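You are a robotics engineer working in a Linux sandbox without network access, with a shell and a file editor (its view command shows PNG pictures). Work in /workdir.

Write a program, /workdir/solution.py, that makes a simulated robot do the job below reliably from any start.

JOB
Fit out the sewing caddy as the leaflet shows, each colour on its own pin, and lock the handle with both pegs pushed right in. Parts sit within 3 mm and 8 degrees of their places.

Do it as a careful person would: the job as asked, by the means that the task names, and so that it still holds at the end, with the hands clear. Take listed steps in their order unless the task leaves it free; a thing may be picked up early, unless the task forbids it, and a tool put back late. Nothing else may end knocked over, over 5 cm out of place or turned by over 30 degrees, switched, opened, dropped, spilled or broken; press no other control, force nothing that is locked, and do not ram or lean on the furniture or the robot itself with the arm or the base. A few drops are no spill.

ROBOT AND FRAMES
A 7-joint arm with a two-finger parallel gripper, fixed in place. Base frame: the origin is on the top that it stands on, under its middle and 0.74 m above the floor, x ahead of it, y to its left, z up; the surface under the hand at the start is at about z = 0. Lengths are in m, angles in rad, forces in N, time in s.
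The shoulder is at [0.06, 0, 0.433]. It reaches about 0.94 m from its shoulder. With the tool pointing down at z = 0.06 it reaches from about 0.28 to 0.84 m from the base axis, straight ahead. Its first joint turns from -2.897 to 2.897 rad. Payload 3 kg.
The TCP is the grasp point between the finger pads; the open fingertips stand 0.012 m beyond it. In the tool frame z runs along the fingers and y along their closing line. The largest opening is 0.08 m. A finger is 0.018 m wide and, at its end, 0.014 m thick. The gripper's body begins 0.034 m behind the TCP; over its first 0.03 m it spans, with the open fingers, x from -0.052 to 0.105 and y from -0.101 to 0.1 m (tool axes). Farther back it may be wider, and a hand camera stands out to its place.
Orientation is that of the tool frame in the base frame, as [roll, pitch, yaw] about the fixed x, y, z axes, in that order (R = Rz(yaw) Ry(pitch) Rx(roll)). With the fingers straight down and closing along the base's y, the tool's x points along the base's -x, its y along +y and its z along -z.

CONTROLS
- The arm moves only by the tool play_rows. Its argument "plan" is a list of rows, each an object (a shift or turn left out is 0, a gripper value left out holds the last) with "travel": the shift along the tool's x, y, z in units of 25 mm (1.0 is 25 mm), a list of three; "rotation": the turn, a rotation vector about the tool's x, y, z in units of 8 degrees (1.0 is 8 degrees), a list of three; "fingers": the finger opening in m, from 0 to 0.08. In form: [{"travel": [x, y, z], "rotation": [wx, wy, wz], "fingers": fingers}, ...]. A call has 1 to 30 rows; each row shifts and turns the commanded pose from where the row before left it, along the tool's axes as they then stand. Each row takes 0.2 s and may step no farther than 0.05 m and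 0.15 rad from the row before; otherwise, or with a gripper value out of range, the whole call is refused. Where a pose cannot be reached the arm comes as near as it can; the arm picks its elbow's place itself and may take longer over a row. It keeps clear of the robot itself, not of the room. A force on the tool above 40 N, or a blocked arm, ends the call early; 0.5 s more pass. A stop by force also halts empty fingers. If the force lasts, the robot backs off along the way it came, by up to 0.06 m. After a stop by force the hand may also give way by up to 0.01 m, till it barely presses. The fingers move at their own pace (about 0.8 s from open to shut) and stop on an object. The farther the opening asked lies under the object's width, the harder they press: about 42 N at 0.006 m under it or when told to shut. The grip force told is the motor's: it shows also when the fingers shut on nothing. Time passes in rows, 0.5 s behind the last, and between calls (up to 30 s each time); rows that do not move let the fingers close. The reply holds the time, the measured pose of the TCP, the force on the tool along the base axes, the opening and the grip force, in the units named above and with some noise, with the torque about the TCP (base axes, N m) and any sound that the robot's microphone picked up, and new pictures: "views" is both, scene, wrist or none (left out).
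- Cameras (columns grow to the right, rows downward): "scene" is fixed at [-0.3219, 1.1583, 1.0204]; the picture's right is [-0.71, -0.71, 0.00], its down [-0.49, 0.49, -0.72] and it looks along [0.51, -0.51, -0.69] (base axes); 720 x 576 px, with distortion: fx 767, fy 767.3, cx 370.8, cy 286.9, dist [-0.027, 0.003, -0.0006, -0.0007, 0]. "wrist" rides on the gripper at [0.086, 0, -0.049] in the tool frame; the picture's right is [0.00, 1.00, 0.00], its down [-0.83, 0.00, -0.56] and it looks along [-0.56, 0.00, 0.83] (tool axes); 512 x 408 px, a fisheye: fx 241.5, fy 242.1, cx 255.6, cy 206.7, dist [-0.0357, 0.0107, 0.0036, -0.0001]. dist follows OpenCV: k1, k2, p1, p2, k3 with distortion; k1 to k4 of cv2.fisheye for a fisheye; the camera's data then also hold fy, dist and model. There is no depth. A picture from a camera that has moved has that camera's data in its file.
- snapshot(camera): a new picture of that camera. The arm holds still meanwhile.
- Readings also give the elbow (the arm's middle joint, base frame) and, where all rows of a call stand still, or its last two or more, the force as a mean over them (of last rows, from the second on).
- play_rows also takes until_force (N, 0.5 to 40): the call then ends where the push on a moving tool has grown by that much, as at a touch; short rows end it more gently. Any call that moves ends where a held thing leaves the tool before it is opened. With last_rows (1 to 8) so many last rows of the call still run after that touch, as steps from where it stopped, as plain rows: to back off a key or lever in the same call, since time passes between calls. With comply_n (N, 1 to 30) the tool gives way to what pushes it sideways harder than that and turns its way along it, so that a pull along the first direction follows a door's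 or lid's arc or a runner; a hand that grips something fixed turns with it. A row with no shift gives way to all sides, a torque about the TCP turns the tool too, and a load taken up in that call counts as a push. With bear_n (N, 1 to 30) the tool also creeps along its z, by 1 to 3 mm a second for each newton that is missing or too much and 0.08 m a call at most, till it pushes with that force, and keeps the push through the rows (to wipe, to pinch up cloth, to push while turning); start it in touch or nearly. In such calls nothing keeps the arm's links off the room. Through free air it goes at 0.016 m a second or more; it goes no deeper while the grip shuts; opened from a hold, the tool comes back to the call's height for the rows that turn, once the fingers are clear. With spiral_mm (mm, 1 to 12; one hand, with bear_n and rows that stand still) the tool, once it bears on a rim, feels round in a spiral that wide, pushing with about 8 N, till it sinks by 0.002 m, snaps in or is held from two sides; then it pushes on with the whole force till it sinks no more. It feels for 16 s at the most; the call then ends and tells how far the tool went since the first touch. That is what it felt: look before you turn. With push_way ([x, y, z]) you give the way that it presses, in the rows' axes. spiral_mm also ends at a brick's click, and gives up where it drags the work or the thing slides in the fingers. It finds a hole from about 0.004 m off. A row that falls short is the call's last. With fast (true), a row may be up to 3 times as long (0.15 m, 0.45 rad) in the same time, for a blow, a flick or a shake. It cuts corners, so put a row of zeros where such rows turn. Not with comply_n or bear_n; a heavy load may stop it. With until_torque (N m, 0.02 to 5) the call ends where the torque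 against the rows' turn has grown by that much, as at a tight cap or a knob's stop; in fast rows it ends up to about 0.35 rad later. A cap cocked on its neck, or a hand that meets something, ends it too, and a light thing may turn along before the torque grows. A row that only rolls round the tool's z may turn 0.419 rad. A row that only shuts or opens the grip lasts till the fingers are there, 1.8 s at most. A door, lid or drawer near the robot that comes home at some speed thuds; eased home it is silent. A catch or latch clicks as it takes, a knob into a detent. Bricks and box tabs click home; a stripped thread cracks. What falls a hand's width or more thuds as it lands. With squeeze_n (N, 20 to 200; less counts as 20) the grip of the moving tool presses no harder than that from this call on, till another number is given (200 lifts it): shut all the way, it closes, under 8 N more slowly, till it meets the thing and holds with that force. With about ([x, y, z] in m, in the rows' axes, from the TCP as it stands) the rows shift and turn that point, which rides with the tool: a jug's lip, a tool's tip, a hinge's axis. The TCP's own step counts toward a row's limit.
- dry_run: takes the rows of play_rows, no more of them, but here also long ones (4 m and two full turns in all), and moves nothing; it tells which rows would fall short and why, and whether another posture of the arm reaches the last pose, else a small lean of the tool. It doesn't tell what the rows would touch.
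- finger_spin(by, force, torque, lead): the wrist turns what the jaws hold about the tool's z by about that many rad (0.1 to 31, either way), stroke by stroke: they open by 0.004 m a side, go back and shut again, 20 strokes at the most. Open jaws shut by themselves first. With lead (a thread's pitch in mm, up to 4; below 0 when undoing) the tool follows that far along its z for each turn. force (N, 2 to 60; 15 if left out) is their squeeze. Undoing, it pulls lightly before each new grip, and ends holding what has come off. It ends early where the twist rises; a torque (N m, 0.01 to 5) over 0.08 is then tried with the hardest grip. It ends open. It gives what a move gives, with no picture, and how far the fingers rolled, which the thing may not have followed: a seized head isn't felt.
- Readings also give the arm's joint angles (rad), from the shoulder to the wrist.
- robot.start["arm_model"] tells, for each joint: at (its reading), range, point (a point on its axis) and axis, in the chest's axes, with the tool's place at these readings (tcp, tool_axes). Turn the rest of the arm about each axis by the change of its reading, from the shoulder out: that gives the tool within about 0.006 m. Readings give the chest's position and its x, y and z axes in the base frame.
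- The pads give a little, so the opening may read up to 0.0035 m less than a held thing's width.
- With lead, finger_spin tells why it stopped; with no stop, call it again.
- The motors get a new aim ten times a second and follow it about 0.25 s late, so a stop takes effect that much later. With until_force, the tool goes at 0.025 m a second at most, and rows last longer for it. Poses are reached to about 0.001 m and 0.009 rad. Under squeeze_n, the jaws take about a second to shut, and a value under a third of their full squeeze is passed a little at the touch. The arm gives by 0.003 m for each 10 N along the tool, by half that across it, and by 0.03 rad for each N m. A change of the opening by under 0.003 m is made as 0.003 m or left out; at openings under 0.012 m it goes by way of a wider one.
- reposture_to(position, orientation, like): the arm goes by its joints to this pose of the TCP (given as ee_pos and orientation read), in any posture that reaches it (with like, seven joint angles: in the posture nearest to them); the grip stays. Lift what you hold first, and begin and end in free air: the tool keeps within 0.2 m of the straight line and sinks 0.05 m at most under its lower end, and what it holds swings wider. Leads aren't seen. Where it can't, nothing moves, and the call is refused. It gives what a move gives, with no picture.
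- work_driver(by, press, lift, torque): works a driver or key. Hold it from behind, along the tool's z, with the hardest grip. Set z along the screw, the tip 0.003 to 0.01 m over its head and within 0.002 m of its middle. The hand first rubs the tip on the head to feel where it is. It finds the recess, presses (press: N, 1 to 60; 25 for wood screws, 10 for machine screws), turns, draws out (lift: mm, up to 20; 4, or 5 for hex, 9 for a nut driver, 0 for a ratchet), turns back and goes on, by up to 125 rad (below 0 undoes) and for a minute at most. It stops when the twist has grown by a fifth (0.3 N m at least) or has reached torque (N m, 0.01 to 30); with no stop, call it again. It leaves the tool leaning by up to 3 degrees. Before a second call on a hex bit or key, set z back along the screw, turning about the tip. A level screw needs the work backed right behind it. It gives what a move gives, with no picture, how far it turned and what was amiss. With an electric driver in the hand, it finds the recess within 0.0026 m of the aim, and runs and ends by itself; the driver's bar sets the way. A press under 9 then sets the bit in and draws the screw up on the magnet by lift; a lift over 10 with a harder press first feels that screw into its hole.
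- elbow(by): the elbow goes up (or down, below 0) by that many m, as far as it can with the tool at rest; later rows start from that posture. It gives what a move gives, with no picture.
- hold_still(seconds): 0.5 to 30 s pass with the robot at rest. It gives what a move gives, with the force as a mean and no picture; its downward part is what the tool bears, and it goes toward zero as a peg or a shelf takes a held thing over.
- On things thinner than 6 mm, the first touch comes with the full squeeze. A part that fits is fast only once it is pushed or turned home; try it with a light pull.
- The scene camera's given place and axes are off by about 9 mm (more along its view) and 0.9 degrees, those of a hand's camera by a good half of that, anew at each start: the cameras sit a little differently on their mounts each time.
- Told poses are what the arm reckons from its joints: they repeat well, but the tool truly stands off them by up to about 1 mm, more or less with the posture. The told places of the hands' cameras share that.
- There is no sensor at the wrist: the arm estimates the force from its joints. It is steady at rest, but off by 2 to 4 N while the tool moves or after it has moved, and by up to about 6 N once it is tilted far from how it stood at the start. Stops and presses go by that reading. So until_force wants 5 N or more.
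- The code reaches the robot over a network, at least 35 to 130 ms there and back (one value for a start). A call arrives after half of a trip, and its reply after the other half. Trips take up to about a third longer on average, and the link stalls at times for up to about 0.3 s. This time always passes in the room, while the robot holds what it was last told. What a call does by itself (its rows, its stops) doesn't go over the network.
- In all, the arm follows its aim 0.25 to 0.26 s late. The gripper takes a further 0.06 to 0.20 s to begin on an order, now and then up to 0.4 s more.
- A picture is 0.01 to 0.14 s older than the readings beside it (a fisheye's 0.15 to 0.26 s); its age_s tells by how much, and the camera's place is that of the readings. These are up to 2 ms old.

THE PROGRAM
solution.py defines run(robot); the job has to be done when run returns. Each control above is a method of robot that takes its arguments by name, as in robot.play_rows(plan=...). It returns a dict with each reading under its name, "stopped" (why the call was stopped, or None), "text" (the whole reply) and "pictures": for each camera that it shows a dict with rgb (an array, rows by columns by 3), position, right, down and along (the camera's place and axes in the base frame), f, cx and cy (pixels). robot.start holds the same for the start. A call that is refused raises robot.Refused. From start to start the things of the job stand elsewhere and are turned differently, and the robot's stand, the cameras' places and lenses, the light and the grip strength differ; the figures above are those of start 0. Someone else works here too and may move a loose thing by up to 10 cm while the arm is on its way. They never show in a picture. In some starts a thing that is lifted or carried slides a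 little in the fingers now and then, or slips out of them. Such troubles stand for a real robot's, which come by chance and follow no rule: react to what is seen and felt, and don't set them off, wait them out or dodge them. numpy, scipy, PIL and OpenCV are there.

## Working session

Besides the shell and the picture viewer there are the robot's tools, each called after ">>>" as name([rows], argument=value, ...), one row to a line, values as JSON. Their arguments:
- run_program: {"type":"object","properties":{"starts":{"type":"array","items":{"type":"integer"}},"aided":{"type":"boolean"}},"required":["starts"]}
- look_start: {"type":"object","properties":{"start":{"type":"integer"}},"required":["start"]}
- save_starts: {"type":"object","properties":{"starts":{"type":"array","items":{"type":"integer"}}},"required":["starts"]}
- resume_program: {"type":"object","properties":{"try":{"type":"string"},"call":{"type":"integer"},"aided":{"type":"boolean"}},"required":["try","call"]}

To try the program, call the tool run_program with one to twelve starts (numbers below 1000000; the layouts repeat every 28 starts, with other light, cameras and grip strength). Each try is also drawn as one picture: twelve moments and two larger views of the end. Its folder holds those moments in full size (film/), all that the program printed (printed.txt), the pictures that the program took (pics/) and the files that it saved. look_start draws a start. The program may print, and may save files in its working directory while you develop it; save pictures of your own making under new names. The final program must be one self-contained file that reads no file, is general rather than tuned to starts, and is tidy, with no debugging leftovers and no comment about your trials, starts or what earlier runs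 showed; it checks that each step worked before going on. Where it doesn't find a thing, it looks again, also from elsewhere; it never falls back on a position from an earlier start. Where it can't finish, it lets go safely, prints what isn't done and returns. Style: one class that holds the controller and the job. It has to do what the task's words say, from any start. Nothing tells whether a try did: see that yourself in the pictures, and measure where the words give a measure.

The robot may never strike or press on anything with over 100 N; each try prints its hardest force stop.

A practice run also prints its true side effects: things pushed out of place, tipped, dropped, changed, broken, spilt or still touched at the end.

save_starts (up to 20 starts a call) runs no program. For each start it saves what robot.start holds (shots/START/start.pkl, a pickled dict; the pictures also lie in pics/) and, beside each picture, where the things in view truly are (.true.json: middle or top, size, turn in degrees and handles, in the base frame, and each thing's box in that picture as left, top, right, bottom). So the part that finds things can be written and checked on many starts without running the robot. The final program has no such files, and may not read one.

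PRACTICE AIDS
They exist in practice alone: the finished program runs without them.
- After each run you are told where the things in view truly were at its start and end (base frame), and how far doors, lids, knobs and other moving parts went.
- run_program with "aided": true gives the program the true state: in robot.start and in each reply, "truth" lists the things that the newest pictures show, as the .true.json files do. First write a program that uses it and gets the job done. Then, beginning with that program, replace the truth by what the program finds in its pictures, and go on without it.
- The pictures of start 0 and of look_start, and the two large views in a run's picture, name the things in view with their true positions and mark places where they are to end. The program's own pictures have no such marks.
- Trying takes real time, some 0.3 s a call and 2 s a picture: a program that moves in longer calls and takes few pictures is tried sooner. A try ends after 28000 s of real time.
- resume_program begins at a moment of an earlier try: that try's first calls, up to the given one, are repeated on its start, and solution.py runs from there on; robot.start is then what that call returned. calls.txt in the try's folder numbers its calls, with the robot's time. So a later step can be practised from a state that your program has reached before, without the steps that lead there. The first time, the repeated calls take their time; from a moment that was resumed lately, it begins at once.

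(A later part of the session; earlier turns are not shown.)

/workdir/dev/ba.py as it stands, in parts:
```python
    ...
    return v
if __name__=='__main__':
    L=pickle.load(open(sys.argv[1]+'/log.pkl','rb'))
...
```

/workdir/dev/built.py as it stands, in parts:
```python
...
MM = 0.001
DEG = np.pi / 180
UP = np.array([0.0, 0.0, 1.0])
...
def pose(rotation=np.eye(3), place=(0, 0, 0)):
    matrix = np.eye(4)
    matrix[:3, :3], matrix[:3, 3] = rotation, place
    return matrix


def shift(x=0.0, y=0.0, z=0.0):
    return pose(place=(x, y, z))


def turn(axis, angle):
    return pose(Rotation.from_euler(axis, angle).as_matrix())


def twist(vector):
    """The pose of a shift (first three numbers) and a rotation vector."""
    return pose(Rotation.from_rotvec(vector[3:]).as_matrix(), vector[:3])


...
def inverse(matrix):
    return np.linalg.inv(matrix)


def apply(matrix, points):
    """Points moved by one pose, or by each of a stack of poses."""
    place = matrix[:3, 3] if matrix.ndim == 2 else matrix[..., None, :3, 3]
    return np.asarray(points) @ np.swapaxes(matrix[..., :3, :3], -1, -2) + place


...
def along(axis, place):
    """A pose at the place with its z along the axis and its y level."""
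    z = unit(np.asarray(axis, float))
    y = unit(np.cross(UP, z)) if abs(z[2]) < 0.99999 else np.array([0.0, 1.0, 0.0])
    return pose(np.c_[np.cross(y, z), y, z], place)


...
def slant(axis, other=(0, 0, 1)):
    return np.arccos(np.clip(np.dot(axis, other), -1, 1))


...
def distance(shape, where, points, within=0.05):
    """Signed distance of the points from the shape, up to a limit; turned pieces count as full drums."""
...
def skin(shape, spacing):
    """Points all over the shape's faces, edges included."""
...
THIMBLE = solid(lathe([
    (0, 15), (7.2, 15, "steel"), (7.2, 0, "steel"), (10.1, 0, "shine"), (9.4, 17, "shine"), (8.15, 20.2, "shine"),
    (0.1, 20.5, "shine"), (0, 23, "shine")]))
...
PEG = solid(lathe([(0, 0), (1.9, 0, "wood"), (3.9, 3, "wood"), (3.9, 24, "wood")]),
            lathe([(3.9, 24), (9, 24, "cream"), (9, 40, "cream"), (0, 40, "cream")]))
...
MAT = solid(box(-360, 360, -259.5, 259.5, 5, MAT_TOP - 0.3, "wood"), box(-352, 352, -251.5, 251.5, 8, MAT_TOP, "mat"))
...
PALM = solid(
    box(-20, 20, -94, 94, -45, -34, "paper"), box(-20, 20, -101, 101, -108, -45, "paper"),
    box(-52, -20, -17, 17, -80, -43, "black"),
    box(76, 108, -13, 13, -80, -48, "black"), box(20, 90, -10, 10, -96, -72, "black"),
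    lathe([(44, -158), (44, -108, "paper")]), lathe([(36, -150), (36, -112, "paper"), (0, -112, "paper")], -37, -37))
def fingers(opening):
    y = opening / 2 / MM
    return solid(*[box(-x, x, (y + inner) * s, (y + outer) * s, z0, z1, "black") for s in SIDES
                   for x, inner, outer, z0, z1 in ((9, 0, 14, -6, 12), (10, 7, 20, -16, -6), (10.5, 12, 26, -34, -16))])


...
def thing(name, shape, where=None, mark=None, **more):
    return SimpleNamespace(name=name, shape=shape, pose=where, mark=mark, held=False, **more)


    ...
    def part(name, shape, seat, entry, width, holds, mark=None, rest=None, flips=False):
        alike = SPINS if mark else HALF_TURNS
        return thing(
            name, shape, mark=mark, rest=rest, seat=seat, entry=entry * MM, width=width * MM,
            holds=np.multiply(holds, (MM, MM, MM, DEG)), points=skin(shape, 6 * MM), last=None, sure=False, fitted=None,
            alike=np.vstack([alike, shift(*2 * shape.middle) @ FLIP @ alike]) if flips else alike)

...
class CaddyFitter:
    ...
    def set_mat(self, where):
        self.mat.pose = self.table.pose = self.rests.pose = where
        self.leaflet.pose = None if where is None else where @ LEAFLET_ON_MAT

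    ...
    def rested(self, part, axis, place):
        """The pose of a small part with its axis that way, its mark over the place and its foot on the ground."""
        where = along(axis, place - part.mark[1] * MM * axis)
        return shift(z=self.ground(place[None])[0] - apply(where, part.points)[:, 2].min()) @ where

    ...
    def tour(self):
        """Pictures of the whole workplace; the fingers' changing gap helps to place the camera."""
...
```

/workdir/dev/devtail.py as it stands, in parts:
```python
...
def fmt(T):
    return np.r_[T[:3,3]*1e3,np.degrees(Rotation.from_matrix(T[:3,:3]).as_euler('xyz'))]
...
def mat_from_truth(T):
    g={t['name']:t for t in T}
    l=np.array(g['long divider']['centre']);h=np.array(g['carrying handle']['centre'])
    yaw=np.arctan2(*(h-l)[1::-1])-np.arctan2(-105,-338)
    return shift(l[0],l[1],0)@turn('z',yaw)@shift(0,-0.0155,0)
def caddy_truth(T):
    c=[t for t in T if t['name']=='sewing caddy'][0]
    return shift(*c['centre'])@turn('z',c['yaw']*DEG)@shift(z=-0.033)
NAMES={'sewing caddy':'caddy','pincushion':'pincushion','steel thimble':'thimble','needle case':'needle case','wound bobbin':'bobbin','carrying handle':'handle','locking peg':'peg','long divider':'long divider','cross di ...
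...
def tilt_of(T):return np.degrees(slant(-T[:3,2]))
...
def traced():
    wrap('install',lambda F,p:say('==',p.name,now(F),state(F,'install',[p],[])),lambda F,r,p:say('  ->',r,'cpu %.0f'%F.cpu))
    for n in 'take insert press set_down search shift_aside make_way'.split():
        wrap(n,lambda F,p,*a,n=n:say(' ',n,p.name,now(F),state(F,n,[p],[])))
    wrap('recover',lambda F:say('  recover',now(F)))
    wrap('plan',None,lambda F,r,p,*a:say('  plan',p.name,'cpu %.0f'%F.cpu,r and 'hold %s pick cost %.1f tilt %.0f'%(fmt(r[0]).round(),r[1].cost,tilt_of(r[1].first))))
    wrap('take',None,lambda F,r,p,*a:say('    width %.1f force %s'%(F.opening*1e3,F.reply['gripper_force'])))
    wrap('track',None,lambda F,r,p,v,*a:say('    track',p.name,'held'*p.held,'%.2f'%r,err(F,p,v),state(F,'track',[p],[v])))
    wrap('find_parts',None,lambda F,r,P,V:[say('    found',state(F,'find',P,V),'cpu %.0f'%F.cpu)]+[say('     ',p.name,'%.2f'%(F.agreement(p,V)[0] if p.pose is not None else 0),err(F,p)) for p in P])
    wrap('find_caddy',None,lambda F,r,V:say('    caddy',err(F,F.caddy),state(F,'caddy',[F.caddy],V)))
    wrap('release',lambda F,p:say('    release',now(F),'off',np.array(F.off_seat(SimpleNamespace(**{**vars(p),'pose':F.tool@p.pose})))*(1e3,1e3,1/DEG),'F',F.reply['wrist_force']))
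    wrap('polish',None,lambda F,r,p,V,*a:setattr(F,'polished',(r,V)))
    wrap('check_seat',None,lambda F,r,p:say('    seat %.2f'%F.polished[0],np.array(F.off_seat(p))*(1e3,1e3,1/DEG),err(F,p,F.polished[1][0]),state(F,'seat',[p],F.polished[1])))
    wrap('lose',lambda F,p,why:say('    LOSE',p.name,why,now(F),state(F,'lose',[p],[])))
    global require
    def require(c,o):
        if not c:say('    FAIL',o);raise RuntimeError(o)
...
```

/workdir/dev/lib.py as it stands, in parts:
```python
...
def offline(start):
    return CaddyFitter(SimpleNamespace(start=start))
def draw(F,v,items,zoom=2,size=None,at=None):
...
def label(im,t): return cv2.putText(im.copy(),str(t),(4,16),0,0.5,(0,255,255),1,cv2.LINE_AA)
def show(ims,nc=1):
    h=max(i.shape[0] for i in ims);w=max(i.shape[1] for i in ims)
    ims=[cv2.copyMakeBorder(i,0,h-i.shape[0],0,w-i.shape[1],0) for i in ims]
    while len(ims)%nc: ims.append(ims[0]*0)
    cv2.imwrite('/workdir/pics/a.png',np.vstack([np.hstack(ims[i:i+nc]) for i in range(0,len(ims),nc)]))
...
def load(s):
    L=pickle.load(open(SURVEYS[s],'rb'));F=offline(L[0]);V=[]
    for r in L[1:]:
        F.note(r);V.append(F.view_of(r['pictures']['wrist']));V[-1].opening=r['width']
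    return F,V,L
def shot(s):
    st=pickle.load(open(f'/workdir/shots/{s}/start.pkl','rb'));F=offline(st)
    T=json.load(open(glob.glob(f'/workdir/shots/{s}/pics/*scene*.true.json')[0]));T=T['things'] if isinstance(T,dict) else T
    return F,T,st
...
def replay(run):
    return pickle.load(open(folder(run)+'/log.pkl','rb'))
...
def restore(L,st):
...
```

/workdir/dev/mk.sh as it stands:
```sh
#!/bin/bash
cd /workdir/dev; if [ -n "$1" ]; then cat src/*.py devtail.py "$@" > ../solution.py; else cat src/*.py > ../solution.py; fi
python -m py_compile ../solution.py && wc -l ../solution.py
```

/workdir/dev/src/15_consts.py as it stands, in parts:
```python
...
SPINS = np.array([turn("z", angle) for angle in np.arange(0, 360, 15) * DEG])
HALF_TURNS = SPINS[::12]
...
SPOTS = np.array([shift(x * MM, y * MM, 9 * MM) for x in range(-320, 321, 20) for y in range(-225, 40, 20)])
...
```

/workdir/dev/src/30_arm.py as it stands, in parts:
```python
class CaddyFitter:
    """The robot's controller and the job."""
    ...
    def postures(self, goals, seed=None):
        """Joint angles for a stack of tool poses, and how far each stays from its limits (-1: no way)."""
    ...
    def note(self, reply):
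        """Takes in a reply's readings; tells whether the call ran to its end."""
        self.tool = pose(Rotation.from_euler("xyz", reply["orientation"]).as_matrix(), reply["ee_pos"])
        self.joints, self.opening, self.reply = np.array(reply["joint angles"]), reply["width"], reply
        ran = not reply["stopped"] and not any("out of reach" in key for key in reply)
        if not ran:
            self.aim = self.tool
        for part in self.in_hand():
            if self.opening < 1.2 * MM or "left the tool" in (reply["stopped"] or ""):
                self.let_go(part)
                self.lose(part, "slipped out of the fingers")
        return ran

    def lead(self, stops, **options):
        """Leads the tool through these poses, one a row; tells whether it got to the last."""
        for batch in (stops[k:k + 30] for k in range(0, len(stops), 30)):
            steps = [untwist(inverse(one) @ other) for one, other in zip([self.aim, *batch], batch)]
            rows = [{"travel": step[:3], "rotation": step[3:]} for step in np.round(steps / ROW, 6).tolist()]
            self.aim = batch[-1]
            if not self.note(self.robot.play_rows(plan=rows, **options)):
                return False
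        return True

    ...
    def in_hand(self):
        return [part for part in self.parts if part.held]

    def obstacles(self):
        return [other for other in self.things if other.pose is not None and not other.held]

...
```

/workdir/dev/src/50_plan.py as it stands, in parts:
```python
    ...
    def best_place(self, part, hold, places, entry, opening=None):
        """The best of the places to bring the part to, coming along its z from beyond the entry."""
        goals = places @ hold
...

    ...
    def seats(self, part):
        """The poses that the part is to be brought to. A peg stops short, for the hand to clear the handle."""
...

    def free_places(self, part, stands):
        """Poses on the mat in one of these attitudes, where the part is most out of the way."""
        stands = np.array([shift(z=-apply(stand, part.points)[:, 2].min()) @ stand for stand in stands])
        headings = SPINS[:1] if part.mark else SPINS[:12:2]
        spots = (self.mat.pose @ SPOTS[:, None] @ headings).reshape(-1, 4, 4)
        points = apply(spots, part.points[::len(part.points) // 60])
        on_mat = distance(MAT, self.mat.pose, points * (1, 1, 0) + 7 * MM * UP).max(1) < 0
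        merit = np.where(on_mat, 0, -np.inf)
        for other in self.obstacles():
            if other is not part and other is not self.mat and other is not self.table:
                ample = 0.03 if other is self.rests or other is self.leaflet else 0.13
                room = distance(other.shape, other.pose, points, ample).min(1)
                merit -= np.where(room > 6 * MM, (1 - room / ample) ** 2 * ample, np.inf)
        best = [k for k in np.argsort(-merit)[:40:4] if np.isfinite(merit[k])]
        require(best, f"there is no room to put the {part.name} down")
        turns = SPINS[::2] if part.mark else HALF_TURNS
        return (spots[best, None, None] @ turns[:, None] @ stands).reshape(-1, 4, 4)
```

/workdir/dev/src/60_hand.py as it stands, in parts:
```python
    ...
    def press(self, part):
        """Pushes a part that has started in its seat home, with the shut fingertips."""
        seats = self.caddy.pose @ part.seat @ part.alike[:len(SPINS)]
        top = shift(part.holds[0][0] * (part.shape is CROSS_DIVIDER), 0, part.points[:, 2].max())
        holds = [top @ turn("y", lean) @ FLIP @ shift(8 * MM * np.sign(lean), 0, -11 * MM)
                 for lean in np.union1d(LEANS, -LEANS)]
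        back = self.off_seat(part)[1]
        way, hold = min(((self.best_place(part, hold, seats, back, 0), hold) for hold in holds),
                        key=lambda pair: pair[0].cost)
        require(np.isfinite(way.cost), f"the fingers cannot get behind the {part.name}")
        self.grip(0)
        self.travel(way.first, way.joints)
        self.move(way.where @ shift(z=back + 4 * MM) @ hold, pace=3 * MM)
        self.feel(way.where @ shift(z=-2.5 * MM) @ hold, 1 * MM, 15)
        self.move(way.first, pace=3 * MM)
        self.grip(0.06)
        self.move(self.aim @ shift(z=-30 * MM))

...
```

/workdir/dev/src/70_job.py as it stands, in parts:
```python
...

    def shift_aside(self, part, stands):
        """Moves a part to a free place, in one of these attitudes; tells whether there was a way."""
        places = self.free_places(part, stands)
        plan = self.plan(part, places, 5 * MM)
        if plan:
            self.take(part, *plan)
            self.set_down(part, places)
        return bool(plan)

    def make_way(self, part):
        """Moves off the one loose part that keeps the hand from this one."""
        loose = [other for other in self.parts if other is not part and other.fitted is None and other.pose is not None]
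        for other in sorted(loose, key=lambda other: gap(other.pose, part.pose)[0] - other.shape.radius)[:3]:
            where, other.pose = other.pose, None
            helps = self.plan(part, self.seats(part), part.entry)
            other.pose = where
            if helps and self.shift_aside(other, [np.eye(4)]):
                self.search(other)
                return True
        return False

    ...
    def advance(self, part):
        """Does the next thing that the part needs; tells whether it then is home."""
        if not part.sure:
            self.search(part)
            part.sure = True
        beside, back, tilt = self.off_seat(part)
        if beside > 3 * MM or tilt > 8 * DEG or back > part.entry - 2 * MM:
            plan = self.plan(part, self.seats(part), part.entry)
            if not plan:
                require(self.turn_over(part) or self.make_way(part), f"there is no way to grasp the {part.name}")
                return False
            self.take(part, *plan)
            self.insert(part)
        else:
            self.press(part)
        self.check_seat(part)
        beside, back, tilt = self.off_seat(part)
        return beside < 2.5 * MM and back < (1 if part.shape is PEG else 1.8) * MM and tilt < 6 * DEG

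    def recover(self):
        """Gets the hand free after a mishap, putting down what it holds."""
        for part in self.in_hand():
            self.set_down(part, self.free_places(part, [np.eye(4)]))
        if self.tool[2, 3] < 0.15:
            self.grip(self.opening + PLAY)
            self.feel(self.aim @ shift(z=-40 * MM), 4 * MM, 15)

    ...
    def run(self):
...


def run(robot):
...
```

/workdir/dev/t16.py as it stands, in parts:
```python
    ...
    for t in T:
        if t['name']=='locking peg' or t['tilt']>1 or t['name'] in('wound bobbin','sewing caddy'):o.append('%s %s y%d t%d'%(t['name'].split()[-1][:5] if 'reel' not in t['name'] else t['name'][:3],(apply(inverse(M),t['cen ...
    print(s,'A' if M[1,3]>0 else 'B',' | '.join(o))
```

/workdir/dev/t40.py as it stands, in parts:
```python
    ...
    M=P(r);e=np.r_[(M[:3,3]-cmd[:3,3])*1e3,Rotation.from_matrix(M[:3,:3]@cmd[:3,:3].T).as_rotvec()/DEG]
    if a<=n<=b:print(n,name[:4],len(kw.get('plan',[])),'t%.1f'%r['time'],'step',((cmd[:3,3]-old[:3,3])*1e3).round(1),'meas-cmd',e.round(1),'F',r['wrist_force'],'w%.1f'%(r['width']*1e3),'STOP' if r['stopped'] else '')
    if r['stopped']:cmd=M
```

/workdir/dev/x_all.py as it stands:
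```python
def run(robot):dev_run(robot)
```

>>> run_program(starts=[2], aided=true)

```text
start 2: the program ran to its end; ended at 693 s after 333 calls; force stops 0; side effects: none; picture: runs/020_start2/film.png
truly, at the start (base frame, m): sewing caddy middle [0.49, -0.229, 0.042], turned -180.0 degrees; long divider middle [0.49, -0.384, 0.027], turned -180.0 degrees; cross divider middle [0.765, -0.323, 0.027], turned -90.0 degrees; cross divider middle [0.705, -0.323, 0.027], turned -90.0 degrees; red cotton reel middle [0.203, -0.305, 0.035], turned 85.0 degrees; orange cotton reel middle [0.291, -0.134, 0.035], turned 165.0 degrees; yellow cotton reel middle [0.215, -0.389, 0.035], turned -180.0 degrees; green cotton reel middle [0.269, -0.338, 0.035], turned 141.0 degrees; blue cotton reel middle [0.215, -0.239, 0.035], turned -180.0 degrees; purple cotton reel middle [0.28, -0.389, 0.035], turned -180.0 degrees; wound bobbin middle [0.15, -0.244, 0.015], turned -180.0 degrees; pincushion middle [0.175, -0.164, 0.038], turned -180.0 degrees; needle case middle [0.15, -0.379, 0.046], turned -180.0 degrees; steel thimble middle [0.15, -0.309, 0.021], turned -180.0 degrees; carrying handle middle [0.828, -0.278, 0.072], turned -90.0 degrees; locking peg middle [0.727, -0.085, 0.009], turned 65.0 degrees
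truly, at the end (base frame, m): sewing caddy middle [0.49, -0.228, 0.042], turned -180.0 degrees; long divider middle [0.49, -0.229, 0.047], turned -180.0 degrees; cross divider middle [0.765, -0.323, 0.027], turned -90.0 degrees; cross divider middle [0.448, -0.229, 0.047], turned -90.0 degrees; red cotton reel middle [0.203, -0.305, 0.035], turned 85.0 degrees; orange cotton reel middle [0.291, -0.134, 0.035], turned 165.0 degrees; yellow cotton reel middle [0.215, -0.389, 0.035], turned -180.0 degrees; green cotton reel middle [0.269, -0.338, 0.035], turned 141.0 degrees; blue cotton reel middle [0.215, -0.239, 0.035], turned -180.0 degrees; purple cotton reel middle [0.28, -0.389, 0.035], turned -180.0 degrees; wound bobbin middle [0.15, -0.244, 0.015], turned -180.0 degrees; pincushion middle [0.175, -0.164, 0.038], turned -180.0 degrees; needle case middle [0.15, -0.379, 0.046], turned -180.0 degrees; steel thimble middle [0.15, -0.309, 0.021], turned -180.0 degrees; carrying handle middle [0.731, -0.345, 0.072], turned 90.0 degrees; locking peg middle [0.727, -0.085, 0.009], turned 65.0 degrees
```

```bash
cd /workdir/runs/020_start2; cut -c1-150 trace.txt | sed -n '30,130p'
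```

```text
    track caddy  0.57 err[ 0.6 -0.4  0.2] tilt 0/0 dyaw 0.0 s10
    seat 0.70 [0.1 0.7 0.5] err[-0.5  0.6  0.9] tilt 0/0 dyaw -0.0 s11
  -> True cpu 2
== cross divider #54 t123 s12
  plan cross divider cpu 0 hold [ 18.   0.  33. 180.   0.   0.] pick cost 0.0 tilt 2
  take cross divider #54 t123 s13
    track cross divider  0.66 err[0.6 0.1 0.3] tilt 2/0 dyaw -0.0 s14
    width 5.4 force 37.2
  insert cross divider #63 t140 s15
    track caddy  0.55 err[ 0.1 -0.2  0.3] tilt 0/0 dyaw 0.0 s16
    track cross divider held 0.53 err[0.1 0.6 0.5] tilt 0/0 dyaw -0.0 s17
    track caddy  0.55 err[ 0.1 -0.1  0.4] tilt 0/0 dyaw 0.0 s18
    track cross divider held 0.55 err[-0.3  0.4  1. ] tilt 0/0 dyaw -0.0 s19
    release #71 t158 off [0.8 0.6 0.1] F [0.7, -1.5, 4.6]
    track caddy  0.51 err[ 0.2 -0.2  0.4] tilt 0/0 dyaw 0.0 s20
    seat 0.73 [0.2 0.5 0.1] err[0.2 0.6 1. ] tilt 0/0 dyaw -0.0 s21
  -> True cpu 2
== cross divider #74 t164 s22
  plan cross divider cpu 2 None
  make_way cross divider #74 t164 s23
  plan cross divider cpu 0 hold [ 18.   0.  33. 180.   0.   0.] pick cost 0.0 tilt 0
  shift_aside handle #74 t164 s24
  plan handle cpu 0 hold [ 70.   0. 118. 180.  10.   0.] pick cost 0.1 tilt 10
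  take handle #74 t164 s25
    track handle  0.62 err[ 0.1 -0.6 -0.8] tilt 0/0 dyaw -0.1 s26
    width 15.8 force 37.8
  set_down handle #83 t186 s27
    track handle held 0.51 err[ 0.4  0.4 -1.2] tilt 0/0 dyaw -0.5 s28
    release #89 t200 off [246.1 -16.7  60. ] F [1.5, 0.1, 0.3]
  search handle #91 t205 s29
    found s30 cpu 1
      handle 0.55 err[ 0.4  0.  -0.2] tilt 0/0 dyaw 0.1
  plan cross divider cpu 2 None
  make_way cross divider #104 t227 s31
  plan cross divider cpu 0 hold [ 18.   0.  33. 180.   0.   0.] pick cost 0.0 tilt 0
  shift_aside handle #104 t227 s32
  plan handle cpu 0 hold [ 70.   0. 118. 180.   0.   0.] pick cost 0.0 tilt 0
  take handle #104 t227 s33
    track handle  0.53 err[ 0.3  0.5 -0.2] tilt 0/0 dyaw 0.1 s34
    width 15.8 force 37.3
  set_down handle #112 t246 s35
    track handle held 0.57 err[-0.1  0.2 -1.8] tilt 1/0 dyaw -0.2 s36
    release #118 t259 off [266.7 -17.   89.7] F [1.4, 0.6, 0.2]
  search handle #120 t264 s37
    found s38 cpu 1
      handle 0.56 err[0.2 0.4 0.3] tilt 0/0 dyaw -0.3
  plan cross divider cpu 2 None
  make_way cross divider #133 t286 s39
  plan cross divider cpu 0 hold [ 18.   0.  33. 180.   0.   0.] pick cost 0.0 tilt 0
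  shift_aside handle #133 t286 s40
  plan handle cpu 0 hold [ 70.   0. 118. 180.   0.   0.] pick cost 0.0 tilt 0
  take handle #133 t286 s41
    track handle  0.57 err[-0.1  0.6  0.4] tilt 0/0 dyaw -0.1 s42
    width 15.8 force 37.1
  set_down handle #141 t306 s43
    track handle held 0.59 err[-0.1  0.3 -1.4] tilt 1/0 dyaw -0.1 s44
    release #147 t317 off [267.4 -16.7  89.8] F [0.7, 1.2, 0.9]
  search handle #149 t321 s45
    found s46 cpu 1
      handle 0.57 err[-0.1  0.4 -0. ] tilt 0/0 dyaw -0.2
  plan cross divider cpu 2 None
  make_way cross divider #162 t344 s47
  plan cross divider cpu 0 hold [ 18.   0.  33. 180.   0.   0.] pick cost 0.0 tilt 0
  shift_aside handle #162 t344 s48
  plan handle cpu 0 hold [ 70.   0. 118. 180.   0.   0.] pick cost 0.0 tilt 0
  take handle #162 t344 s49
    track handle  0.55 err[-0.4  0.7  0. ] tilt 0/0 dyaw -0.1 s50
    width 15.8 force 36.9
  set_down handle #170 t363 s51
    track handle held 0.62 err[ 0.1  0.  -0.8] tilt 0/0 dyaw -0.4 s52
    release #176 t380 off [328.3 -15.8  89.5] F [0.4, 0.0, 1.5]
  search handle #178 t384 s53
    found s54 cpu 1
      handle 0.56 err[-0.1 -0.2  0.4] tilt 0/0 dyaw -0.0
  plan cross divider cpu 2 None
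  make_way cross divider #191 t404 s55
  plan cross divider cpu 0 hold [ 18.   0.  33. 180.   0.   0.] pick cost 0.0 tilt 0
  shift_aside handle #191 t404 s56
  plan handle cpu 0 hold [ 70.   0. 118. 180.   0.   0.] pick cost 0.0 tilt 0
  take handle #191 t404 s57
    track handle  0.59 err[-0.2 -0.6  0.3] tilt 0/0 dyaw -0.0 s58
    width 15.8 force 36.7
  set_down handle #199 t427 s59
    track handle held 0.59 err[ 0.2  0.8 -0.9] tilt 1/0 dyaw -0.2 s60
    release #205 t444 off [267.  -16.4  89.6] F [1.2, 1.0, 1.5]
  search handle #207 t448 s61
    found s62 cpu 1
      handle 0.54 err[-0.1 -0.4  0.2] tilt 0/0 dyaw -0.4
  plan cross divider cpu 2 None
  make_way cross divider #220 t471 s63
  plan cross divider cpu 0 hold [ 18.   0.  33. 180.   0.   0.] pick cost 0.0 tilt 0
  shift_aside handle #220 t471 s64
  plan handle cpu 0 hold [ 70.   0. 118. 180.   0.   0.] pick cost 0.0 tilt 0
  take handle #220 t471 s65
    track handle  0.55 err[-0.3 -0.1  0.2] tilt 0/0 dyaw -0.3 s66
    width 15.8 force 36.7
  set_down handle #228 t490 s67
    track handle held 0.59 err[-0.1  0.2 -1.2] tilt 0/0 dyaw 0.1 s68
    release #234 t500 off [266.4 -16.7  90. ] F [1.8, -0.6, 0.4]
  search handle #236 t505 s69
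    found s70 cpu 1
```

```bash
cd /workdir/dev; cat > t41.py <<'EOF'
from lib import *
L,S=replay('019');F,V,_=restore(L,S[1])
for p in F.parts[14:]:print(fmt(inverse(F.mat.pose)@p.pose), p.pose[:3,2], np.degrees(np.arctan2(p.pose[1,2],p.pose[0,2])))
for s in range(28):
    F,T,st=shot(s);M=mat_from_truth(T);out=[]
    TT=[t for s2 in (s,s+28,s+84,s+112) for f in glob.glob(f'/workdir/shots/{s2}/pics/*.true.json') for t in json.load(open(f))['things'] if 'peg' in t['name']]
    for t in TT:
        c=(apply(inverse(M),t['centre'])*1e3).round().astype(int);o='%s y%d t%d'%(c,(t['yaw']-np.degrees(np.arctan2(M[1,0],M[0,0]))+180)%360-180,t['tilt'])
        if o not in out:out.append(o)
    print(s,out)
EOF
OMP_NUM_THREADS=1 python t41.py
```

```text
[ 162.33 -291.56   10.74  179.29   88.55 -174.1 ] [-0.99 -0.11 -0.03] -173.44960788262705
[-228.6  -265.58   11.04  175.98   86.25   61.07] [ 0.42  0.9  -0.07] 65.04788162832546
0 ['[-221 -185   22] y124 t18']
1 ['[-235 -161   18] y-159 t9']
2 ['[-238 -283    9] y-115 t1']
3 ['[-232 -310    9] y73 t1']
4 ['[-255 -228   18] y102 t63']
5 ['[-222 -256   18] y-172 t9']
6 ['[-221 -204   26] y-180 t4']
7 ['[-229 -298    9] y-149 t2']
8 ['[-237 -255   18] y-163 t9']
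9 ['[-221 -204   26] y-180 t4']
10 ['[-237 -242   18] y75 t9']
11 ['[-233 -236   18] y-147 t9']
12 ['[-221 -204   26] y-180 t4']
13 ['[-222 -204   26] y-179 t4']
14 ['[-221 -204   26] y-180 t4']
15 ['[-221 -204   26] y-180 t4']
16 ['[-236 -272    9] y3 t9']
17 ['[-253 -246   18] y9 t9']
18 ['[-221 -204   26] y-180 t4']
19 ['[-233 -259   13] y-81 t18']
20 ['[-275 -304    9] y-1 t175']
21 ['[-242 -168   18] y34 t9', '[-242 -169   18] y34 t9']
22 ['[-241 -283    9] y115 t1', '[-240 -283    9] y115 t1']
23 ['[-238 -183   22] y73 t13']
24 ['[-229 -259   13] y-93 t15']
25 ['[-221 -204   26] y-180 t4']
26 ['[-219 -240   18] y-156 t9']
27 ['[-243 -258   18] y-179 t9']
```

```bash
cd /workdir/dev; cat > fake.py <<'EOF'
"""kinematic stand-in with oracle vision, to test planning: python fake.py "starts" [seed] [-v]"""
from lib import *
class Refused(Exception):pass
def world(n,seed=0):
    F,T,st=shot(n);M=mat_from_truth(T);rng=np.random.default_rng(seed*1000+n);W={}
    c=[t for t in T if t['name']=='sewing caddy'][0];C=caddy_truth(T)
    for t in T:
        if t['name']=='sewing caddy':continue
        ks=[k for k,p in enumerate(F.parts) if p.name==NAMES[t['name']] and k not in W];k=ks[0]
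        if t['name']=='cross divider':k=1 if apply(inverse(M),t['centre'])[0]>-.245 else 2
        p=F.parts[k];y=t['yaw']*DEG
        if t['name']=='locking peg':R=along((np.cos(y),np.sin(y),0.155 if t['centre'][2]<.024 else -0.0),(0,0,0))
        elif t['tilt']>3:R=turn('z',rng.uniform(0,6.3))@turn('y',t['tilt']*DEG)
        else:R=turn('z',y)
        W[k]=shift(*t['centre'])@R@shift(*-p.shape.middle)
        if t['name']=='locking peg':W[k]=shift(z=0.001)@W[k]
    T2=shot(int(rng.integers(28)))[1];M2=mat_from_truth(T2);t=[t for t in T2 if 'peg' in t['name']][0]
    c=apply(inverse(M2),t['centre'])*(-1,1,1);y=np.pi-(t['yaw']*DEG-np.arctan2(M2[1,0],M2[0,0]))
    if c[2]<.024:c[1]-=0.02*(c[1]<-.23)
    W[15]=M@shift(*c)@along((np.cos(y),np.sin(y),0.155*(c[2]<.024)),(0,0,.001))@shift(*-PEG.middle)
    return st,M,C,W
class Fake:
    Refused=Refused
    def __init__(s,st):
        s.start=st;s.K=offline(st);s.T=s.K.tool;s.j=s.K.joints;s.w=st['width'];s.t=0;s.n=0;s.looks=0;s.hits={}
    def reply(s):
        j,m=s.K.postures(s.T[None],s.j[None]);s.j=j[0];s.n+=1
        r={'orientation':list(Rotation.from_matrix(s.T[:3,:3]).as_euler('xyz')),'ee_pos':list(s.T[:3,3]),'joint angles':list(s.j),'width':s.w,'stopped':None,'time':s.t,'wrist_force':[0,0,0],'gripper_force':0,'pictures':{}}
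        if m[0]<0:r['out of reach']=1;s.hits['reach '+s.F.doing]=0
        return r
    def clash(s):
        F=s.F
        for nm,pts in (('palm',F.palm_points),('tips',skin(fingers(s.w),5*MM)),*[('load',apply(p.pose,p.points)) for p in F.in_hand()]):
            for o in F.obstacles():
                if nm=='tips' and o is F.active:continue
                if nm=='load' and (o in (F.caddy,F.rests,F.mat,F.table) or o.name in('long divider',)):continue
                d=distance(o.shape,o.pose,apply(s.T,pts),.01).min()
                if d<-.0005:k='%s:%s/%s'%(F.doing,nm,o.name);s.hits[k]=min(s.hits.get(k,0),round(d*1e3,1))
    def play_rows(s,plan,views=None,until_force=None):
        assert 1<=len(plan)<=30
        for k,r in enumerate(plan):
            t=np.array(r.get('travel',[0,0,0]))*.025;w=np.array(r.get('rotation',[0,0,0]))*8*DEG;assert norm(t)<=.05 and norm(w)<=.15
            s.T=s.T@twist(np.r_[t,w]);s.t+=.2
            if 'fingers' in r:s.w=r['fingers'] if r['fingers']>0 else s.F.active.width*(s.F.doing.endswith('take'));s.t+=.8
            if k%3==0 or k==len(plan)-1:s.clash()
        s.t+=.5;return s.reply()
    def reposture_to(s,position,orientation,like):
        s.T=pose(Rotation.from_euler('xyz',orientation).as_matrix(),position);s.j=np.array(like);s.t+=2.5;return s.reply()
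class Oracle(CaddyFitter):
    doing='survey';active=None;verbose=False
    def look(F):F.lead([F.aim]*2);F.robot.looks+=1;return None
    def survey(F):
        _,M,C,W=F.world;F.set_mat(M)
        for p in F.parts:p.pose=None if p.mark else M@p.rest
        F.notes.append('tour %d'%len(F.tour()));F.caddy.pose=C
        for k,p in enumerate(F.parts):p.pose=p.last=W[k];p.sure=abs(p.pose[2,2])>.99 and p.shape is not THIMBLE and p.shape is not PEG
    def find_parts(F,parts,views):
        for p in parts:
            if len(views)<3:F.notes.append('%s %d views'%(p.name,len(views)))
            if p.pose is None:p.pose=p.last
    def track(F,*a):return .6
    def check_caddy(F,*a):pass
    def check_seat(F,p):F.look()
    def final_check(F):return []
    def press(F,p):
        F.doing=p.name+' press';CaddyFitter.press(F,p);p.pose=F.caddy.pose@p.seat
    def take(F,p,hold,pick):
        F.active=p;F.doing=p.name+' take';lean=np.degrees(slant(-hold[:3,2]))
        if F.verbose or pick.cost>4.5:F.notes.append('%s pick %.1f tilt %.0f'%(p.name,pick.cost,tilt_of(pick.first)))
        CaddyFitter.take(F,p,hold,pick)
    def insert(F,p):
        F.doing=p.name+' insert';w=F.best_place(p,inverse(p.pose),F.seats(p),p.entry)
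        if F.verbose or w.cost>4.5:F.notes.append('%s place %.1f tilt %.0f'%(p.name,w.cost,tilt_of(w.first)))
        CaddyFitter.insert(F,p)
    def set_down(F,p,places):
        F.doing=p.name+' down';CaddyFitter.set_down(F,p,places);a=slant(p.pose[:3,2])
        F.notes.append('DOWN %s %s t%.0f'%(p.name,(apply(inverse(F.mat.pose)@p.pose,p.shape.middle)[:2]*1e3).round().astype(int),a/DEG))
        if 1*DEG<a<25*DEG:p.pose=p.last=F.rested(p,UP,apply(p.pose,(0,0,p.mark[1]*MM)))
def sim(n,seed=0,verbose=False):
    w=world(n,seed);R=Fake(w[0]);F=Oracle(R);R.F=F;F.world=w;F.notes=[];F.verbose=verbose;t0=time.time()
    import io,contextlib;out=io.StringIO()
    with contextlib.redirect_stdout(out):
        try:F.run()
        except Exception:print(traceback.format_exc()[-600:])
    lines=out.getvalue().strip().split('\n');lines=list(dict.fromkeys(lines))
    print(n,'fitted',sum(p.fitted is not None for p in F.parts),'calls',R.n,'looks',R.looks,'t %.0f'%R.t,'cpu %.0f'%(time.time()-t0),'|','; '.join(F.notes)[:600],'|',R.hits or '','|',' / '.join(lines)[:700],flush=True)
    return F
if __name__=='__main__':
    for n in eval(sys.argv[1]):sim(n,int(sys.argv[2]) if len(sys.argv)>2 else 0,'-v' in sys.argv)
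EOF
python - <<'EOF'
def sub(f,a,b):
    s=open(f).read();assert a in s,(f,a);open(f,'w').write(s.replace(a,b,1))
s=open('src/50_plan.py').read()
i=s.index('    def free_places')
s=s[:i]+'''    def free_places(self, part, stands, hand=None):
        """Lots of poses on the mat in these attitudes, first those most out of the way of things and of this hand."""
        stands = np.array([shift(z=-apply(stand, part.points)[:, 2].min()) @ stand for stand in stands])
        headings = SPINS[:1] if part.mark else SPINS[:12:2]
        spots = (self.mat.pose @ SPOTS[:, None] @ headings).reshape(-1, 4, 4)
        points = apply(spots, part.points[::len(part.points) // 60])
        on_mat = distance(MAT, self.mat.pose, points * (1, 1, 0) + 7 * MM * UP).max(1) < 0
        merit = np.where(on_mat, 0, -np.inf)
        for other in self.obstacles() + [thing("hand", PALM, hand)] * (hand is not None):
            if other is not part and other is not self.mat and other is not self.table:
                ample = 0.03 if other is self.rests or other is self.leaflet else 0.13
                room = distance(other.shape, other.pose, points, ample).min(1)
                merit -= np.where(room > 6 * MM, (1 - room / ample) ** 2 * ample, np.inf)
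        best = [k for k in np.argsort(-merit)[:60:3] if np.isfinite(merit[k])]
        turns = SPINS[::2] if part.mark else HALF_TURNS
        return [(spots[best[k:k + 4], None, None] @ turns[:, None] @ stands).reshape(-1, 4, 4)
                for k in range(0, len(best), 4)]

'''
open('src/50_plan.py','w').write(s)
sub('src/70_job.py','''    def shift_aside(self, part, stands):
        """Moves a part to a free place, in one of these attitudes; tells whether there was a way."""
        places = self.free_places(part, stands)
        plan = self.plan(part, places, 5 * MM)
        if plan:
            self.take(part, *plan)
            self.set_down(part, places)
        return bool(plan)
''','''    def shift_aside(self, part, stands, hand=None):
        """Moves a part to a free place, in one of these attitudes; tells whether there was a way."""
        for places in self.free_places(part, stands, hand):
            if plan := self.plan(part, places, 5 * MM):
                self.take(part, *plan)
                self.set_down(part, places)
                return True
        return False
''')
sub('src/70_job.py','''            helps = self.plan(part, self.seats(part), part.entry)
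            other.pose = where
            if helps and self.shift_aside(other, [np.eye(4)]):
''','''            plan = self.plan(part, self.seats(part), part.entry)
            other.pose = where
            if plan and self.shift_aside(other, [np.eye(4)], plan[1].where @ plan[0]):
''')
sub('src/70_job.py','self.set_down(part, self.free_places(part, [np.eye(4)]))','self.set_down(part, np.vstack(self.free_places(part, [np.eye(4)])))')
EOF
export OMP_NUM_THREADS=1; (python fake.py "[2]" 0 -v > /tmp/f1.txt 2>&1 &  python fake.py "[0]" 0 -v > /tmp/f2.txt 2>&1; wait); cat /tmp/f1.txt /tmp/f2.txt
```

```text
2 fitted 16 calls 461 looks 98 t 818 cpu 73 | tour 10; long divider pick 3.1 tilt 7; long divider place 0.0 tilt 0; cross divider pick 0.0 tilt 0; cross divider place 0.0 tilt 0; handle pick 0.4 tilt 0; DOWN handle [-20  35] t0; cross divider pick 0.0 tilt 0; cross divider place 0.0 tilt 0; red reel pick 0.4 tilt 0; red reel place 0.0 tilt 0; orange reel pick 0.7 tilt 20; orange reel place 0.4 tilt 20; yellow reel pick 0.0 tilt 0; yellow reel place 0.0 tilt 0; green reel pick 0.0 tilt 0; green reel place 0.0 tilt 0; blue reel pick 0.7 tilt 0; blue reel place 0.0 tilt 0; purple reel pick 0.0 tilt 0; purple reel place 0.0 tilt 0; pincushion | {'peg insert:load/handle': np.float64(-4.7), 'peg press:tips/caddy': np.float64(-1.7)} | peg: there is no clear way for the arm
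0 fitted 15 calls 484 looks 103 t 851 cpu 88 | tour 10; long divider pick 3.1 tilt 7; long divider place 0.0 tilt 0; cross divider pick 0.0 tilt 0; cross divider place 0.0 tilt 0; handle pick 2.0 tilt 40; DOWN handle [-200   15] t0; cross divider pick 2.7 tilt 21; cross divider place 2.3 tilt 20; DOWN cross divider [-300 -165] t0; cross divider pick 0.2 tilt 10; cross divider place 0.8 tilt 10; red reel pick 0.0 tilt 0; red reel place 0.0 tilt 0; orange reel pick 0.4 tilt 20; orange reel place 0.9 tilt 20; yellow reel pick 0.0 tilt 0; yellow reel place 0.0 tilt 0; green reel pick 0.6 tilt 0; green reel place 0.0 tilt 0; blue reel pick 0.3  | {'peg insert:load/handle': np.float64(-3.5)} | cross divider: there is no clear way for the arm / peg: the fingers cannot get behind the peg
```

```bash
cd /workdir/dev; sed -i 's/shift(8 \* MM \* np.sign(lean), 0, -11 \* MM)/shift(-8 * MM * np.sign(lean), 0, -11 * MM)/' src/60_hand.py; ./mk.sh x_all.py; export OMP_NUM_THREADS=1; nohup python fake.py "range(28)" 0 > /tmp/f1.txt 2>&1 &
```

```text
1425 ../solution.py
```

>>> run_program(starts=[2], aided=true)

```text
start 2: the program ran to its end; ended at 796 s after 359 calls; force stops 0; side effects: none; picture: runs/021_start2/film.png
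truly, at the start (base frame, m): sewing caddy middle [0.49, -0.229, 0.042], turned -180.0 degrees; long divider middle [0.49, -0.384, 0.027], turned -180.0 degrees; cross divider middle [0.765, -0.323, 0.027], turned -90.0 degrees; cross divider middle [0.705, -0.323, 0.027], turned -90.0 degrees; red cotton reel middle [0.203, -0.305, 0.035], turned 85.0 degrees; orange cotton reel middle [0.291, -0.134, 0.035], turned 165.0 degrees; yellow cotton reel middle [0.215, -0.389, 0.035], turned -180.0 degrees; green cotton reel middle [0.269, -0.338, 0.035], turned 141.0 degrees; blue cotton reel middle [0.215, -0.239, 0.035], turned -180.0 degrees; purple cotton reel middle [0.28, -0.389, 0.035], turned -180.0 degrees; wound bobbin middle [0.15, -0.244, 0.015], turned -180.0 degrees; pincushion middle [0.175, -0.164, 0.038], turned -180.0 degrees; needle case middle [0.15, -0.379, 0.046], turned -180.0 degrees; steel thimble middle [0.15, -0.309, 0.021], turned -180.0 degrees; carrying handle middle [0.828, -0.278, 0.072], turned -90.0 degrees; locking peg middle [0.727, -0.085, 0.009], turned 65.0 degrees
truly, at the end (base frame, m): sewing caddy middle [0.49, -0.228, 0.042], turned -180.0 degrees; long divider middle [0.49, -0.228, 0.047], turned 180.0 degrees; cross divider middle [0.532, -0.229, 0.047], turned 90.0 degrees; cross divider middle [0.448, -0.228, 0.047], turned -90.0 degrees; red cotton reel middle [0.592, -0.271, 0.055], turned -95.0 degrees; orange cotton reel middle [0.554, -0.272, 0.055], turned 11.0 degrees; yellow cotton reel middle [0.509, -0.271, 0.055], turned -135.0 degrees; green cotton reel middle [0.471, -0.271, 0.055], turned -146.0 degrees; blue cotton reel middle [0.426, -0.271, 0.055], turned 11.0 degrees; purple cotton reel middle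 [0.388, -0.271, 0.055], turned -122.0 degrees; wound bobbin middle [0.407, -0.187, 0.068], turned 60.0 degrees; pincushion middle [0.572, -0.186, 0.058], turned -120.0 degrees; needle case middle [0.508, -0.187, 0.066], turned 150.0 degrees; steel thimble middle [0.47, -0.187, 0.067], turned 49.0 degrees; carrying handle middle [0.51, -0.403, 0.072], turned 0.0 degrees; locking peg middle [0.727, -0.085, 0.009], turned 65.0 degrees
bobbin: the fingers cannot get behind the bobbin
bobbin: the fingers cannot get behind the bobbin
bobbin: the fingers cannot get behind the bobbin
bobbin: the fingers cannot get behind the bobbin
bobbin: the fingers cannot get behind the bobbin
bobbin: the fingers cannot get behind the bobbin
bobbin: the fingers cannot get behind the bobbin
bobbin: the fingers cannot get behind the bobbin
```

```bash
cd /workdir/runs/021_start2; grep -v "track caddy\|^  take\|^  insert\|^  ->" trace.txt | cut -c1-130 | sed -n '38,165p'
```

```text
  plan cross divider cpu 2 None
  make_way cross divider #75 t168 s23
  plan cross divider cpu 0 hold [ 18.   0.  33. 180.   0.   0.] pick cost 0.0 tilt 0
  shift_aside handle #75 t168 s24
  plan handle cpu 0 hold [ 70.   0. 118. 180.  10.   0.] pick cost 0.1 tilt 10
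    track handle  0.61 err[ 0.1 -0.6 -0.6] tilt 0/0 dyaw -0.1 s26
    width 15.8 force 37.2
  set_down handle #84 t190 s27
    track handle held 0.46 err[ 0.6 -0.5 -0.8] tilt 0/0 dyaw -0.1 s28
    release #90 t205 off [176.9 -17.1   0.1] F [0.4, 0.9, 2.0]
  search handle #92 t209 s29
    found s30 cpu 1
      handle 0.57 err[-0.4 -0.5  0.1] tilt 0/0 dyaw -0.1
  plan cross divider cpu 0 hold [ 18.   0.  33. 180.   0.   0.] pick cost 0.0 tilt 0
    track cross divider  0.63 err[ 0.2 -0.9  0.1] tilt 0/0 dyaw -0.0 s32
    width 5.4 force 37.1
    track cross divider held 0.50 err[-0.3  0.5  3.3] tilt 2/4 dyaw -0.1 s35
    track cross divider held 0.58 err[0.  0.3 2.1] tilt 0/1 dyaw -0.0 s37
      #121 play_rows stopped in row 25: the force on the tool changed by as much as was ask  F [0.7, 0.9, 0.7]
    release #121 t272 off [1.1 2.  0.1] F [0.7, 0.9, 0.7]
    seat 0.64 [0.1 1.4 1.3] err[0.3 0.9 1.7] tilt 1/0 dyaw 0.1 s39
== red reel #124 t277 s40
  plan red reel cpu 0 hold [  0.   0.  42. 180.   0.   0.] pick cost 0.5 tilt 0
    track red reel  0.67 err[-0.1 -0.1 -0.1] tilt 0/0 s42
    width 28.8 force 37.2
    track red reel held 0.62 err[-0.1  0.4  0.3] tilt 1/0 s45
    track red reel held 0.62 err[0.2 0.  1. ] tilt 0/1 s47
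    release #141 t317 off [0.8 0.4 0.4] F [-0.4, 1.1, 3.0]
    seat 0.66 [0.5 0.3 0.3] err[0.1 0.1 0.9] tilt 0/0 s49
== orange reel #144 t323 s50
  plan orange reel cpu 3 hold [  0.   0.  42. 180. -20.   0.] pick cost 0.7 tilt 20
    track orange reel  0.67 err[ 0.6  0.  -0.1] tilt 180/0 s52
    width 28.4 force 36.6
    track orange reel held 0.66 err[-0.8 -0.3  0.3] tilt 0/0 s55
    track orange reel held 0.68 err[-0.6 -0.6  0.8] tilt 0/0 s57
    release #161 t364 off [0.6 0.8 0.3] F [1.1, 0.1, 3.5]
    seat 0.61 [0.7 0.8 0.2] err[-0.7 -0.1  0.9] tilt 0/0 s59
== yellow reel #164 t370 s60
  plan yellow reel cpu 0 hold [  0.   0.  42. 180.   0.   0.] pick cost 0.0 tilt 0
    track yellow reel  0.69 err[ 0.3 -0.3  0.1] tilt 0/0 s62
    width 29.2 force 36.7
    track yellow reel held 0.61 err[-0.1  0.5  0.8] tilt 0/0 s65
    track yellow reel held 0.62 err[0.2 0.4 0.7] tilt 0/0 s67
    release #181 t409 off [0.4 0.4 0.1] F [0.4, 1.4, 2.0]
    seat 0.63 [0.3 0.2 0.1] err[ 0.3 -0.1  0.9] tilt 0/0 s69
== green reel #184 t414 s70
  plan green reel cpu 0 hold [  0.   0.  42. 180.   0.   0.] pick cost 0.0 tilt 0
    track green reel  0.66 err[ 0.3 -0.8 -0.1] tilt 180/0 s72
    width 28.4 force 37.0
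    track green reel held 0.66 err[-0.1 -0.1  0.4] tilt 1/0 s75
    track green reel held 0.66 err[-0.4  0.   0.3] tilt 0/1 s77
    release #201 t449 off [ 0.3 -0.1  0.1] F [-0.1, 1.0, 2.6]
    seat 0.67 [ 0.4 -0.3  0.7] err[0.3 0.1 0.6] tilt 1/0 s79
== blue reel #204 t454 s80
  plan blue reel cpu 1 hold [  0.   0.  42. 180.   0.   0.] pick cost 0.7 tilt 0
    track blue reel  0.62 err[-0.6  0.2 -0.2] tilt 0/0 s82
    width 28.4 force 36.9
    track blue reel held 0.69 err[ 0.4 -0.1  0.8] tilt 1/1 s85
    track blue reel held 0.66 err[0.5 0.3 1. ] tilt 0/1 s87
      #221 play_rows stopped in row 27: the force on the tool changed by as much as was ask  F [1.3, 0.0, 1.3]
    release #221 t494 off [0.2 0.3 0.3] F [1.3, 0.0, 1.3]
    seat 0.64 [0.2 0.3 0.3] err[ 0.4 -0.2  0.7] tilt 0/0 s89
== purple reel #224 t499 s90
  plan purple reel cpu 0 hold [  0.   0.  42. 180.   0.   0.] pick cost 0.0 tilt 0
    track purple reel  0.65 err[ 0.4 -0.2  0. ] tilt 0/0 s92
    width 28.4 force 36.7
    track purple reel held 0.64 err[0.6 0.2 0.8] tilt 1/0 s95
    track purple reel held 0.62 err[-0.4 -0.5 -0. ] tilt 0/1 s97
      #241 play_rows stopped in row 28: the force on the tool changed by as much as was ask  F [1.6, -0.6, 0.8]
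    release #241 t532 off [0.6 0.8 0.3] F [1.6, -0.6, 0.8]
    seat 0.65 [0.3 0.3 0.6] err[ 0.5 -0.   0.5] tilt 1/0 s99
== pincushion #244 t538 s100
  plan pincushion cpu 5 hold [ -4.   0.  41. 180. -30.   0.] pick cost 2.0 tilt 30
    track pincushion  0.56 err[ 0.8 -0.1 -0.6] tilt 0/0 s102
    width 44.3 force 36.7
    track pincushion held 0.54 err[0.4 0.4 1.6] tilt 1/0 s105
    track pincushion held 0.54 err[0.2 0.6 1.2] tilt 0/1 s107
      #261 play_rows stopped in row 11: the force on the tool changed by as much as was ask  F [1.2, 1.5, 0.5]
    release #261 t574 off [0.5 1.4 0.2] F [1.2, 1.5, 0.5]
    seat 0.57 [0.5 0.1 1.3] err[ 1.1  0.3 -0.2] tilt 1/0 s109
== thimble #264 t580 s110
  search thimble #264 t580 s111
    found s112 cpu 2
      thimble 0.51 err[ 0.3 -0.2 -0.4] tilt 0/0
  plan thimble cpu 2 hold [  0.   0.  20. 180.   0.   0.] pick cost 0.5 tilt 0
    track thimble  0.50 err[-0.3  0.3 -0.4] tilt 0/0 s114
    width 19.1 force 37.5
    track thimble held 0.33 err[-0.1  0.2  2.9] tilt 1/0 s117
    track thimble held 0.47 err[ 0.  -0.1  2.3] tilt 1/0 s119
      #295 play_rows stopped in row 12: the force on the tool changed by as much as was ask  F [2.0, 0.3, -0.4]
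    release #295 t648 off [0.3 2.1 0. ] F [2.0, 0.3, -0.4]
    seat 0.50 [0.3 1.3 2.1] err[-0.7  0.2  1.3] tilt 2/0 s121
== needle case #298 t653 s122
  search needle case #298 t653 s123
    found s124 cpu 2
      needle case 0.45 err[ 0.3 -0.1  0.3] tilt 0/0
  plan needle case cpu 0 hold [  0.   0.  60. 180.   0.   0.] pick cost 0.0 tilt 0
    track needle case  0.40 err[ 0.  -0.2  0.3] tilt 0/0 s126
    width 22.3 force 36.6
    track needle case held 0.46 err[-0.4  0.4  0.5] tilt 0/0 s129
    track needle case held 0.47 err[-0.3  0.4  0.6] tilt 0/0 s131
    release #328 t718 off [0.7 0.3 0.3] F [0.1, 1.0, 3.2]
    seat 0.43 [0.1 0.5 1.1] err[0.  0.8 0.7] tilt 1/0 s133
== bobbin #331 t724 s134
  plan bobbin cpu 3 hold [  3.   0.  16. 180.  20.   0.] pick cost 5.1 tilt 20
    track bobbin  0.59 err[-0.7  0.1 -0.4] tilt 180/0 s136
    width 19.8 force 37.2
    track bobbin held 0.29 err[0.3 0.5 0.2] tilt 0/0 s139
    track bobbin held 0.25 err[-0.5 -0.2  0.4] tilt 0/0 s141
      #348 play_rows stopped in row 11: the force on the tool changed by as much as was ask  F [2.3, 0.3, -2.6]
    release #354 t782 off [0.4 3.  0.3] F [0.2, 1.1, 6.7]
    seat 0.49 [0.1 2.8 0.5] err[0.1 0.6 0.2] tilt 0/0 s143
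  press bobbin #357 t787 s144
    FAIL the fingers cannot get behind the bobbin
  recover #357 t787
  press bobbin #359 t796 s145
    FAIL the fingers cannot get behind the bobbin
  recover #359 t796
  press bobbin #359 t796 s146
    FAIL the fingers cannot get behind the bobbin
  recover #359 t796
  press bobbin #359 t796 s147
    FAIL the fingers cannot get behind the bobbin
  recover #359 t796
  press bobbin #359 t796 s148
    FAIL the fingers cannot get behind the bobbin
  recover #359 t796
  press bobbin #359 t796 s149
```

```bash
sed 's/np.float64//g' /tmp/f1.txt | cut -c1-600
```

```text
0 fitted 16 calls 490 looks 104 t 861 cpu 81 | tour 10; DOWN handle [-200   15] t0; DOWN cross divider [-300 -165] t0; peg pick 5.1 tilt 18 | {'peg insert:load/handle': (-3.5)} | cross divider: there is no clear way for the arm
1 fitted 16 calls 460 looks 98 t 812 cpu 68 | tour 10; DOWN handle [-20  35] t0 | {'peg insert:load/handle': (-4.7)} | 
2 fitted 16 calls 456 looks 98 t 810 cpu 65 | tour 10; DOWN handle [-20  35] t0; bobbin pick 5.3 tilt 20 | {'peg insert:load/handle': (-4.7)} | 
3 fitted 15 calls 456 looks 99 t 804 cpu 526 | tour 10; DOWN handle [-200   15] t0; DOWN cross divider [-300 -145] t0 | {'orange reel take:load/peg': (-1.5), 'peg insert:load/handle': (-4.7)} | cross divider: there is no clear way for the arm / peg: there is no way to grasp the peg
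4 fitted 15 calls 454 looks 99 t 803 cpu 166 | tour 10; DOWN handle [-20  35] t0; DOWN peg [-300 -145] t0 | {'peg insert:load/handle': (-3.5)} | peg: there is no way to grasp the peg
```

```bash
cd /workdir/dev; cat > t42.py <<'EOF'
from lib import *
L,S=replay('021');ims=[]
for k in (143,141,132,120,108,98):
    F,V,_=restore(L,S[k]);at=apply(F.caddy.pose,(.083,-.042,.052))
    ims+=[label(draw(F,V[0],it,6,360,at),k) for it in ([],[F.caddy,F.parts[12]])]
show(ims,4)
EOF
OMP_NUM_THREADS=1 python t42.py
```

```text
(no output)
```

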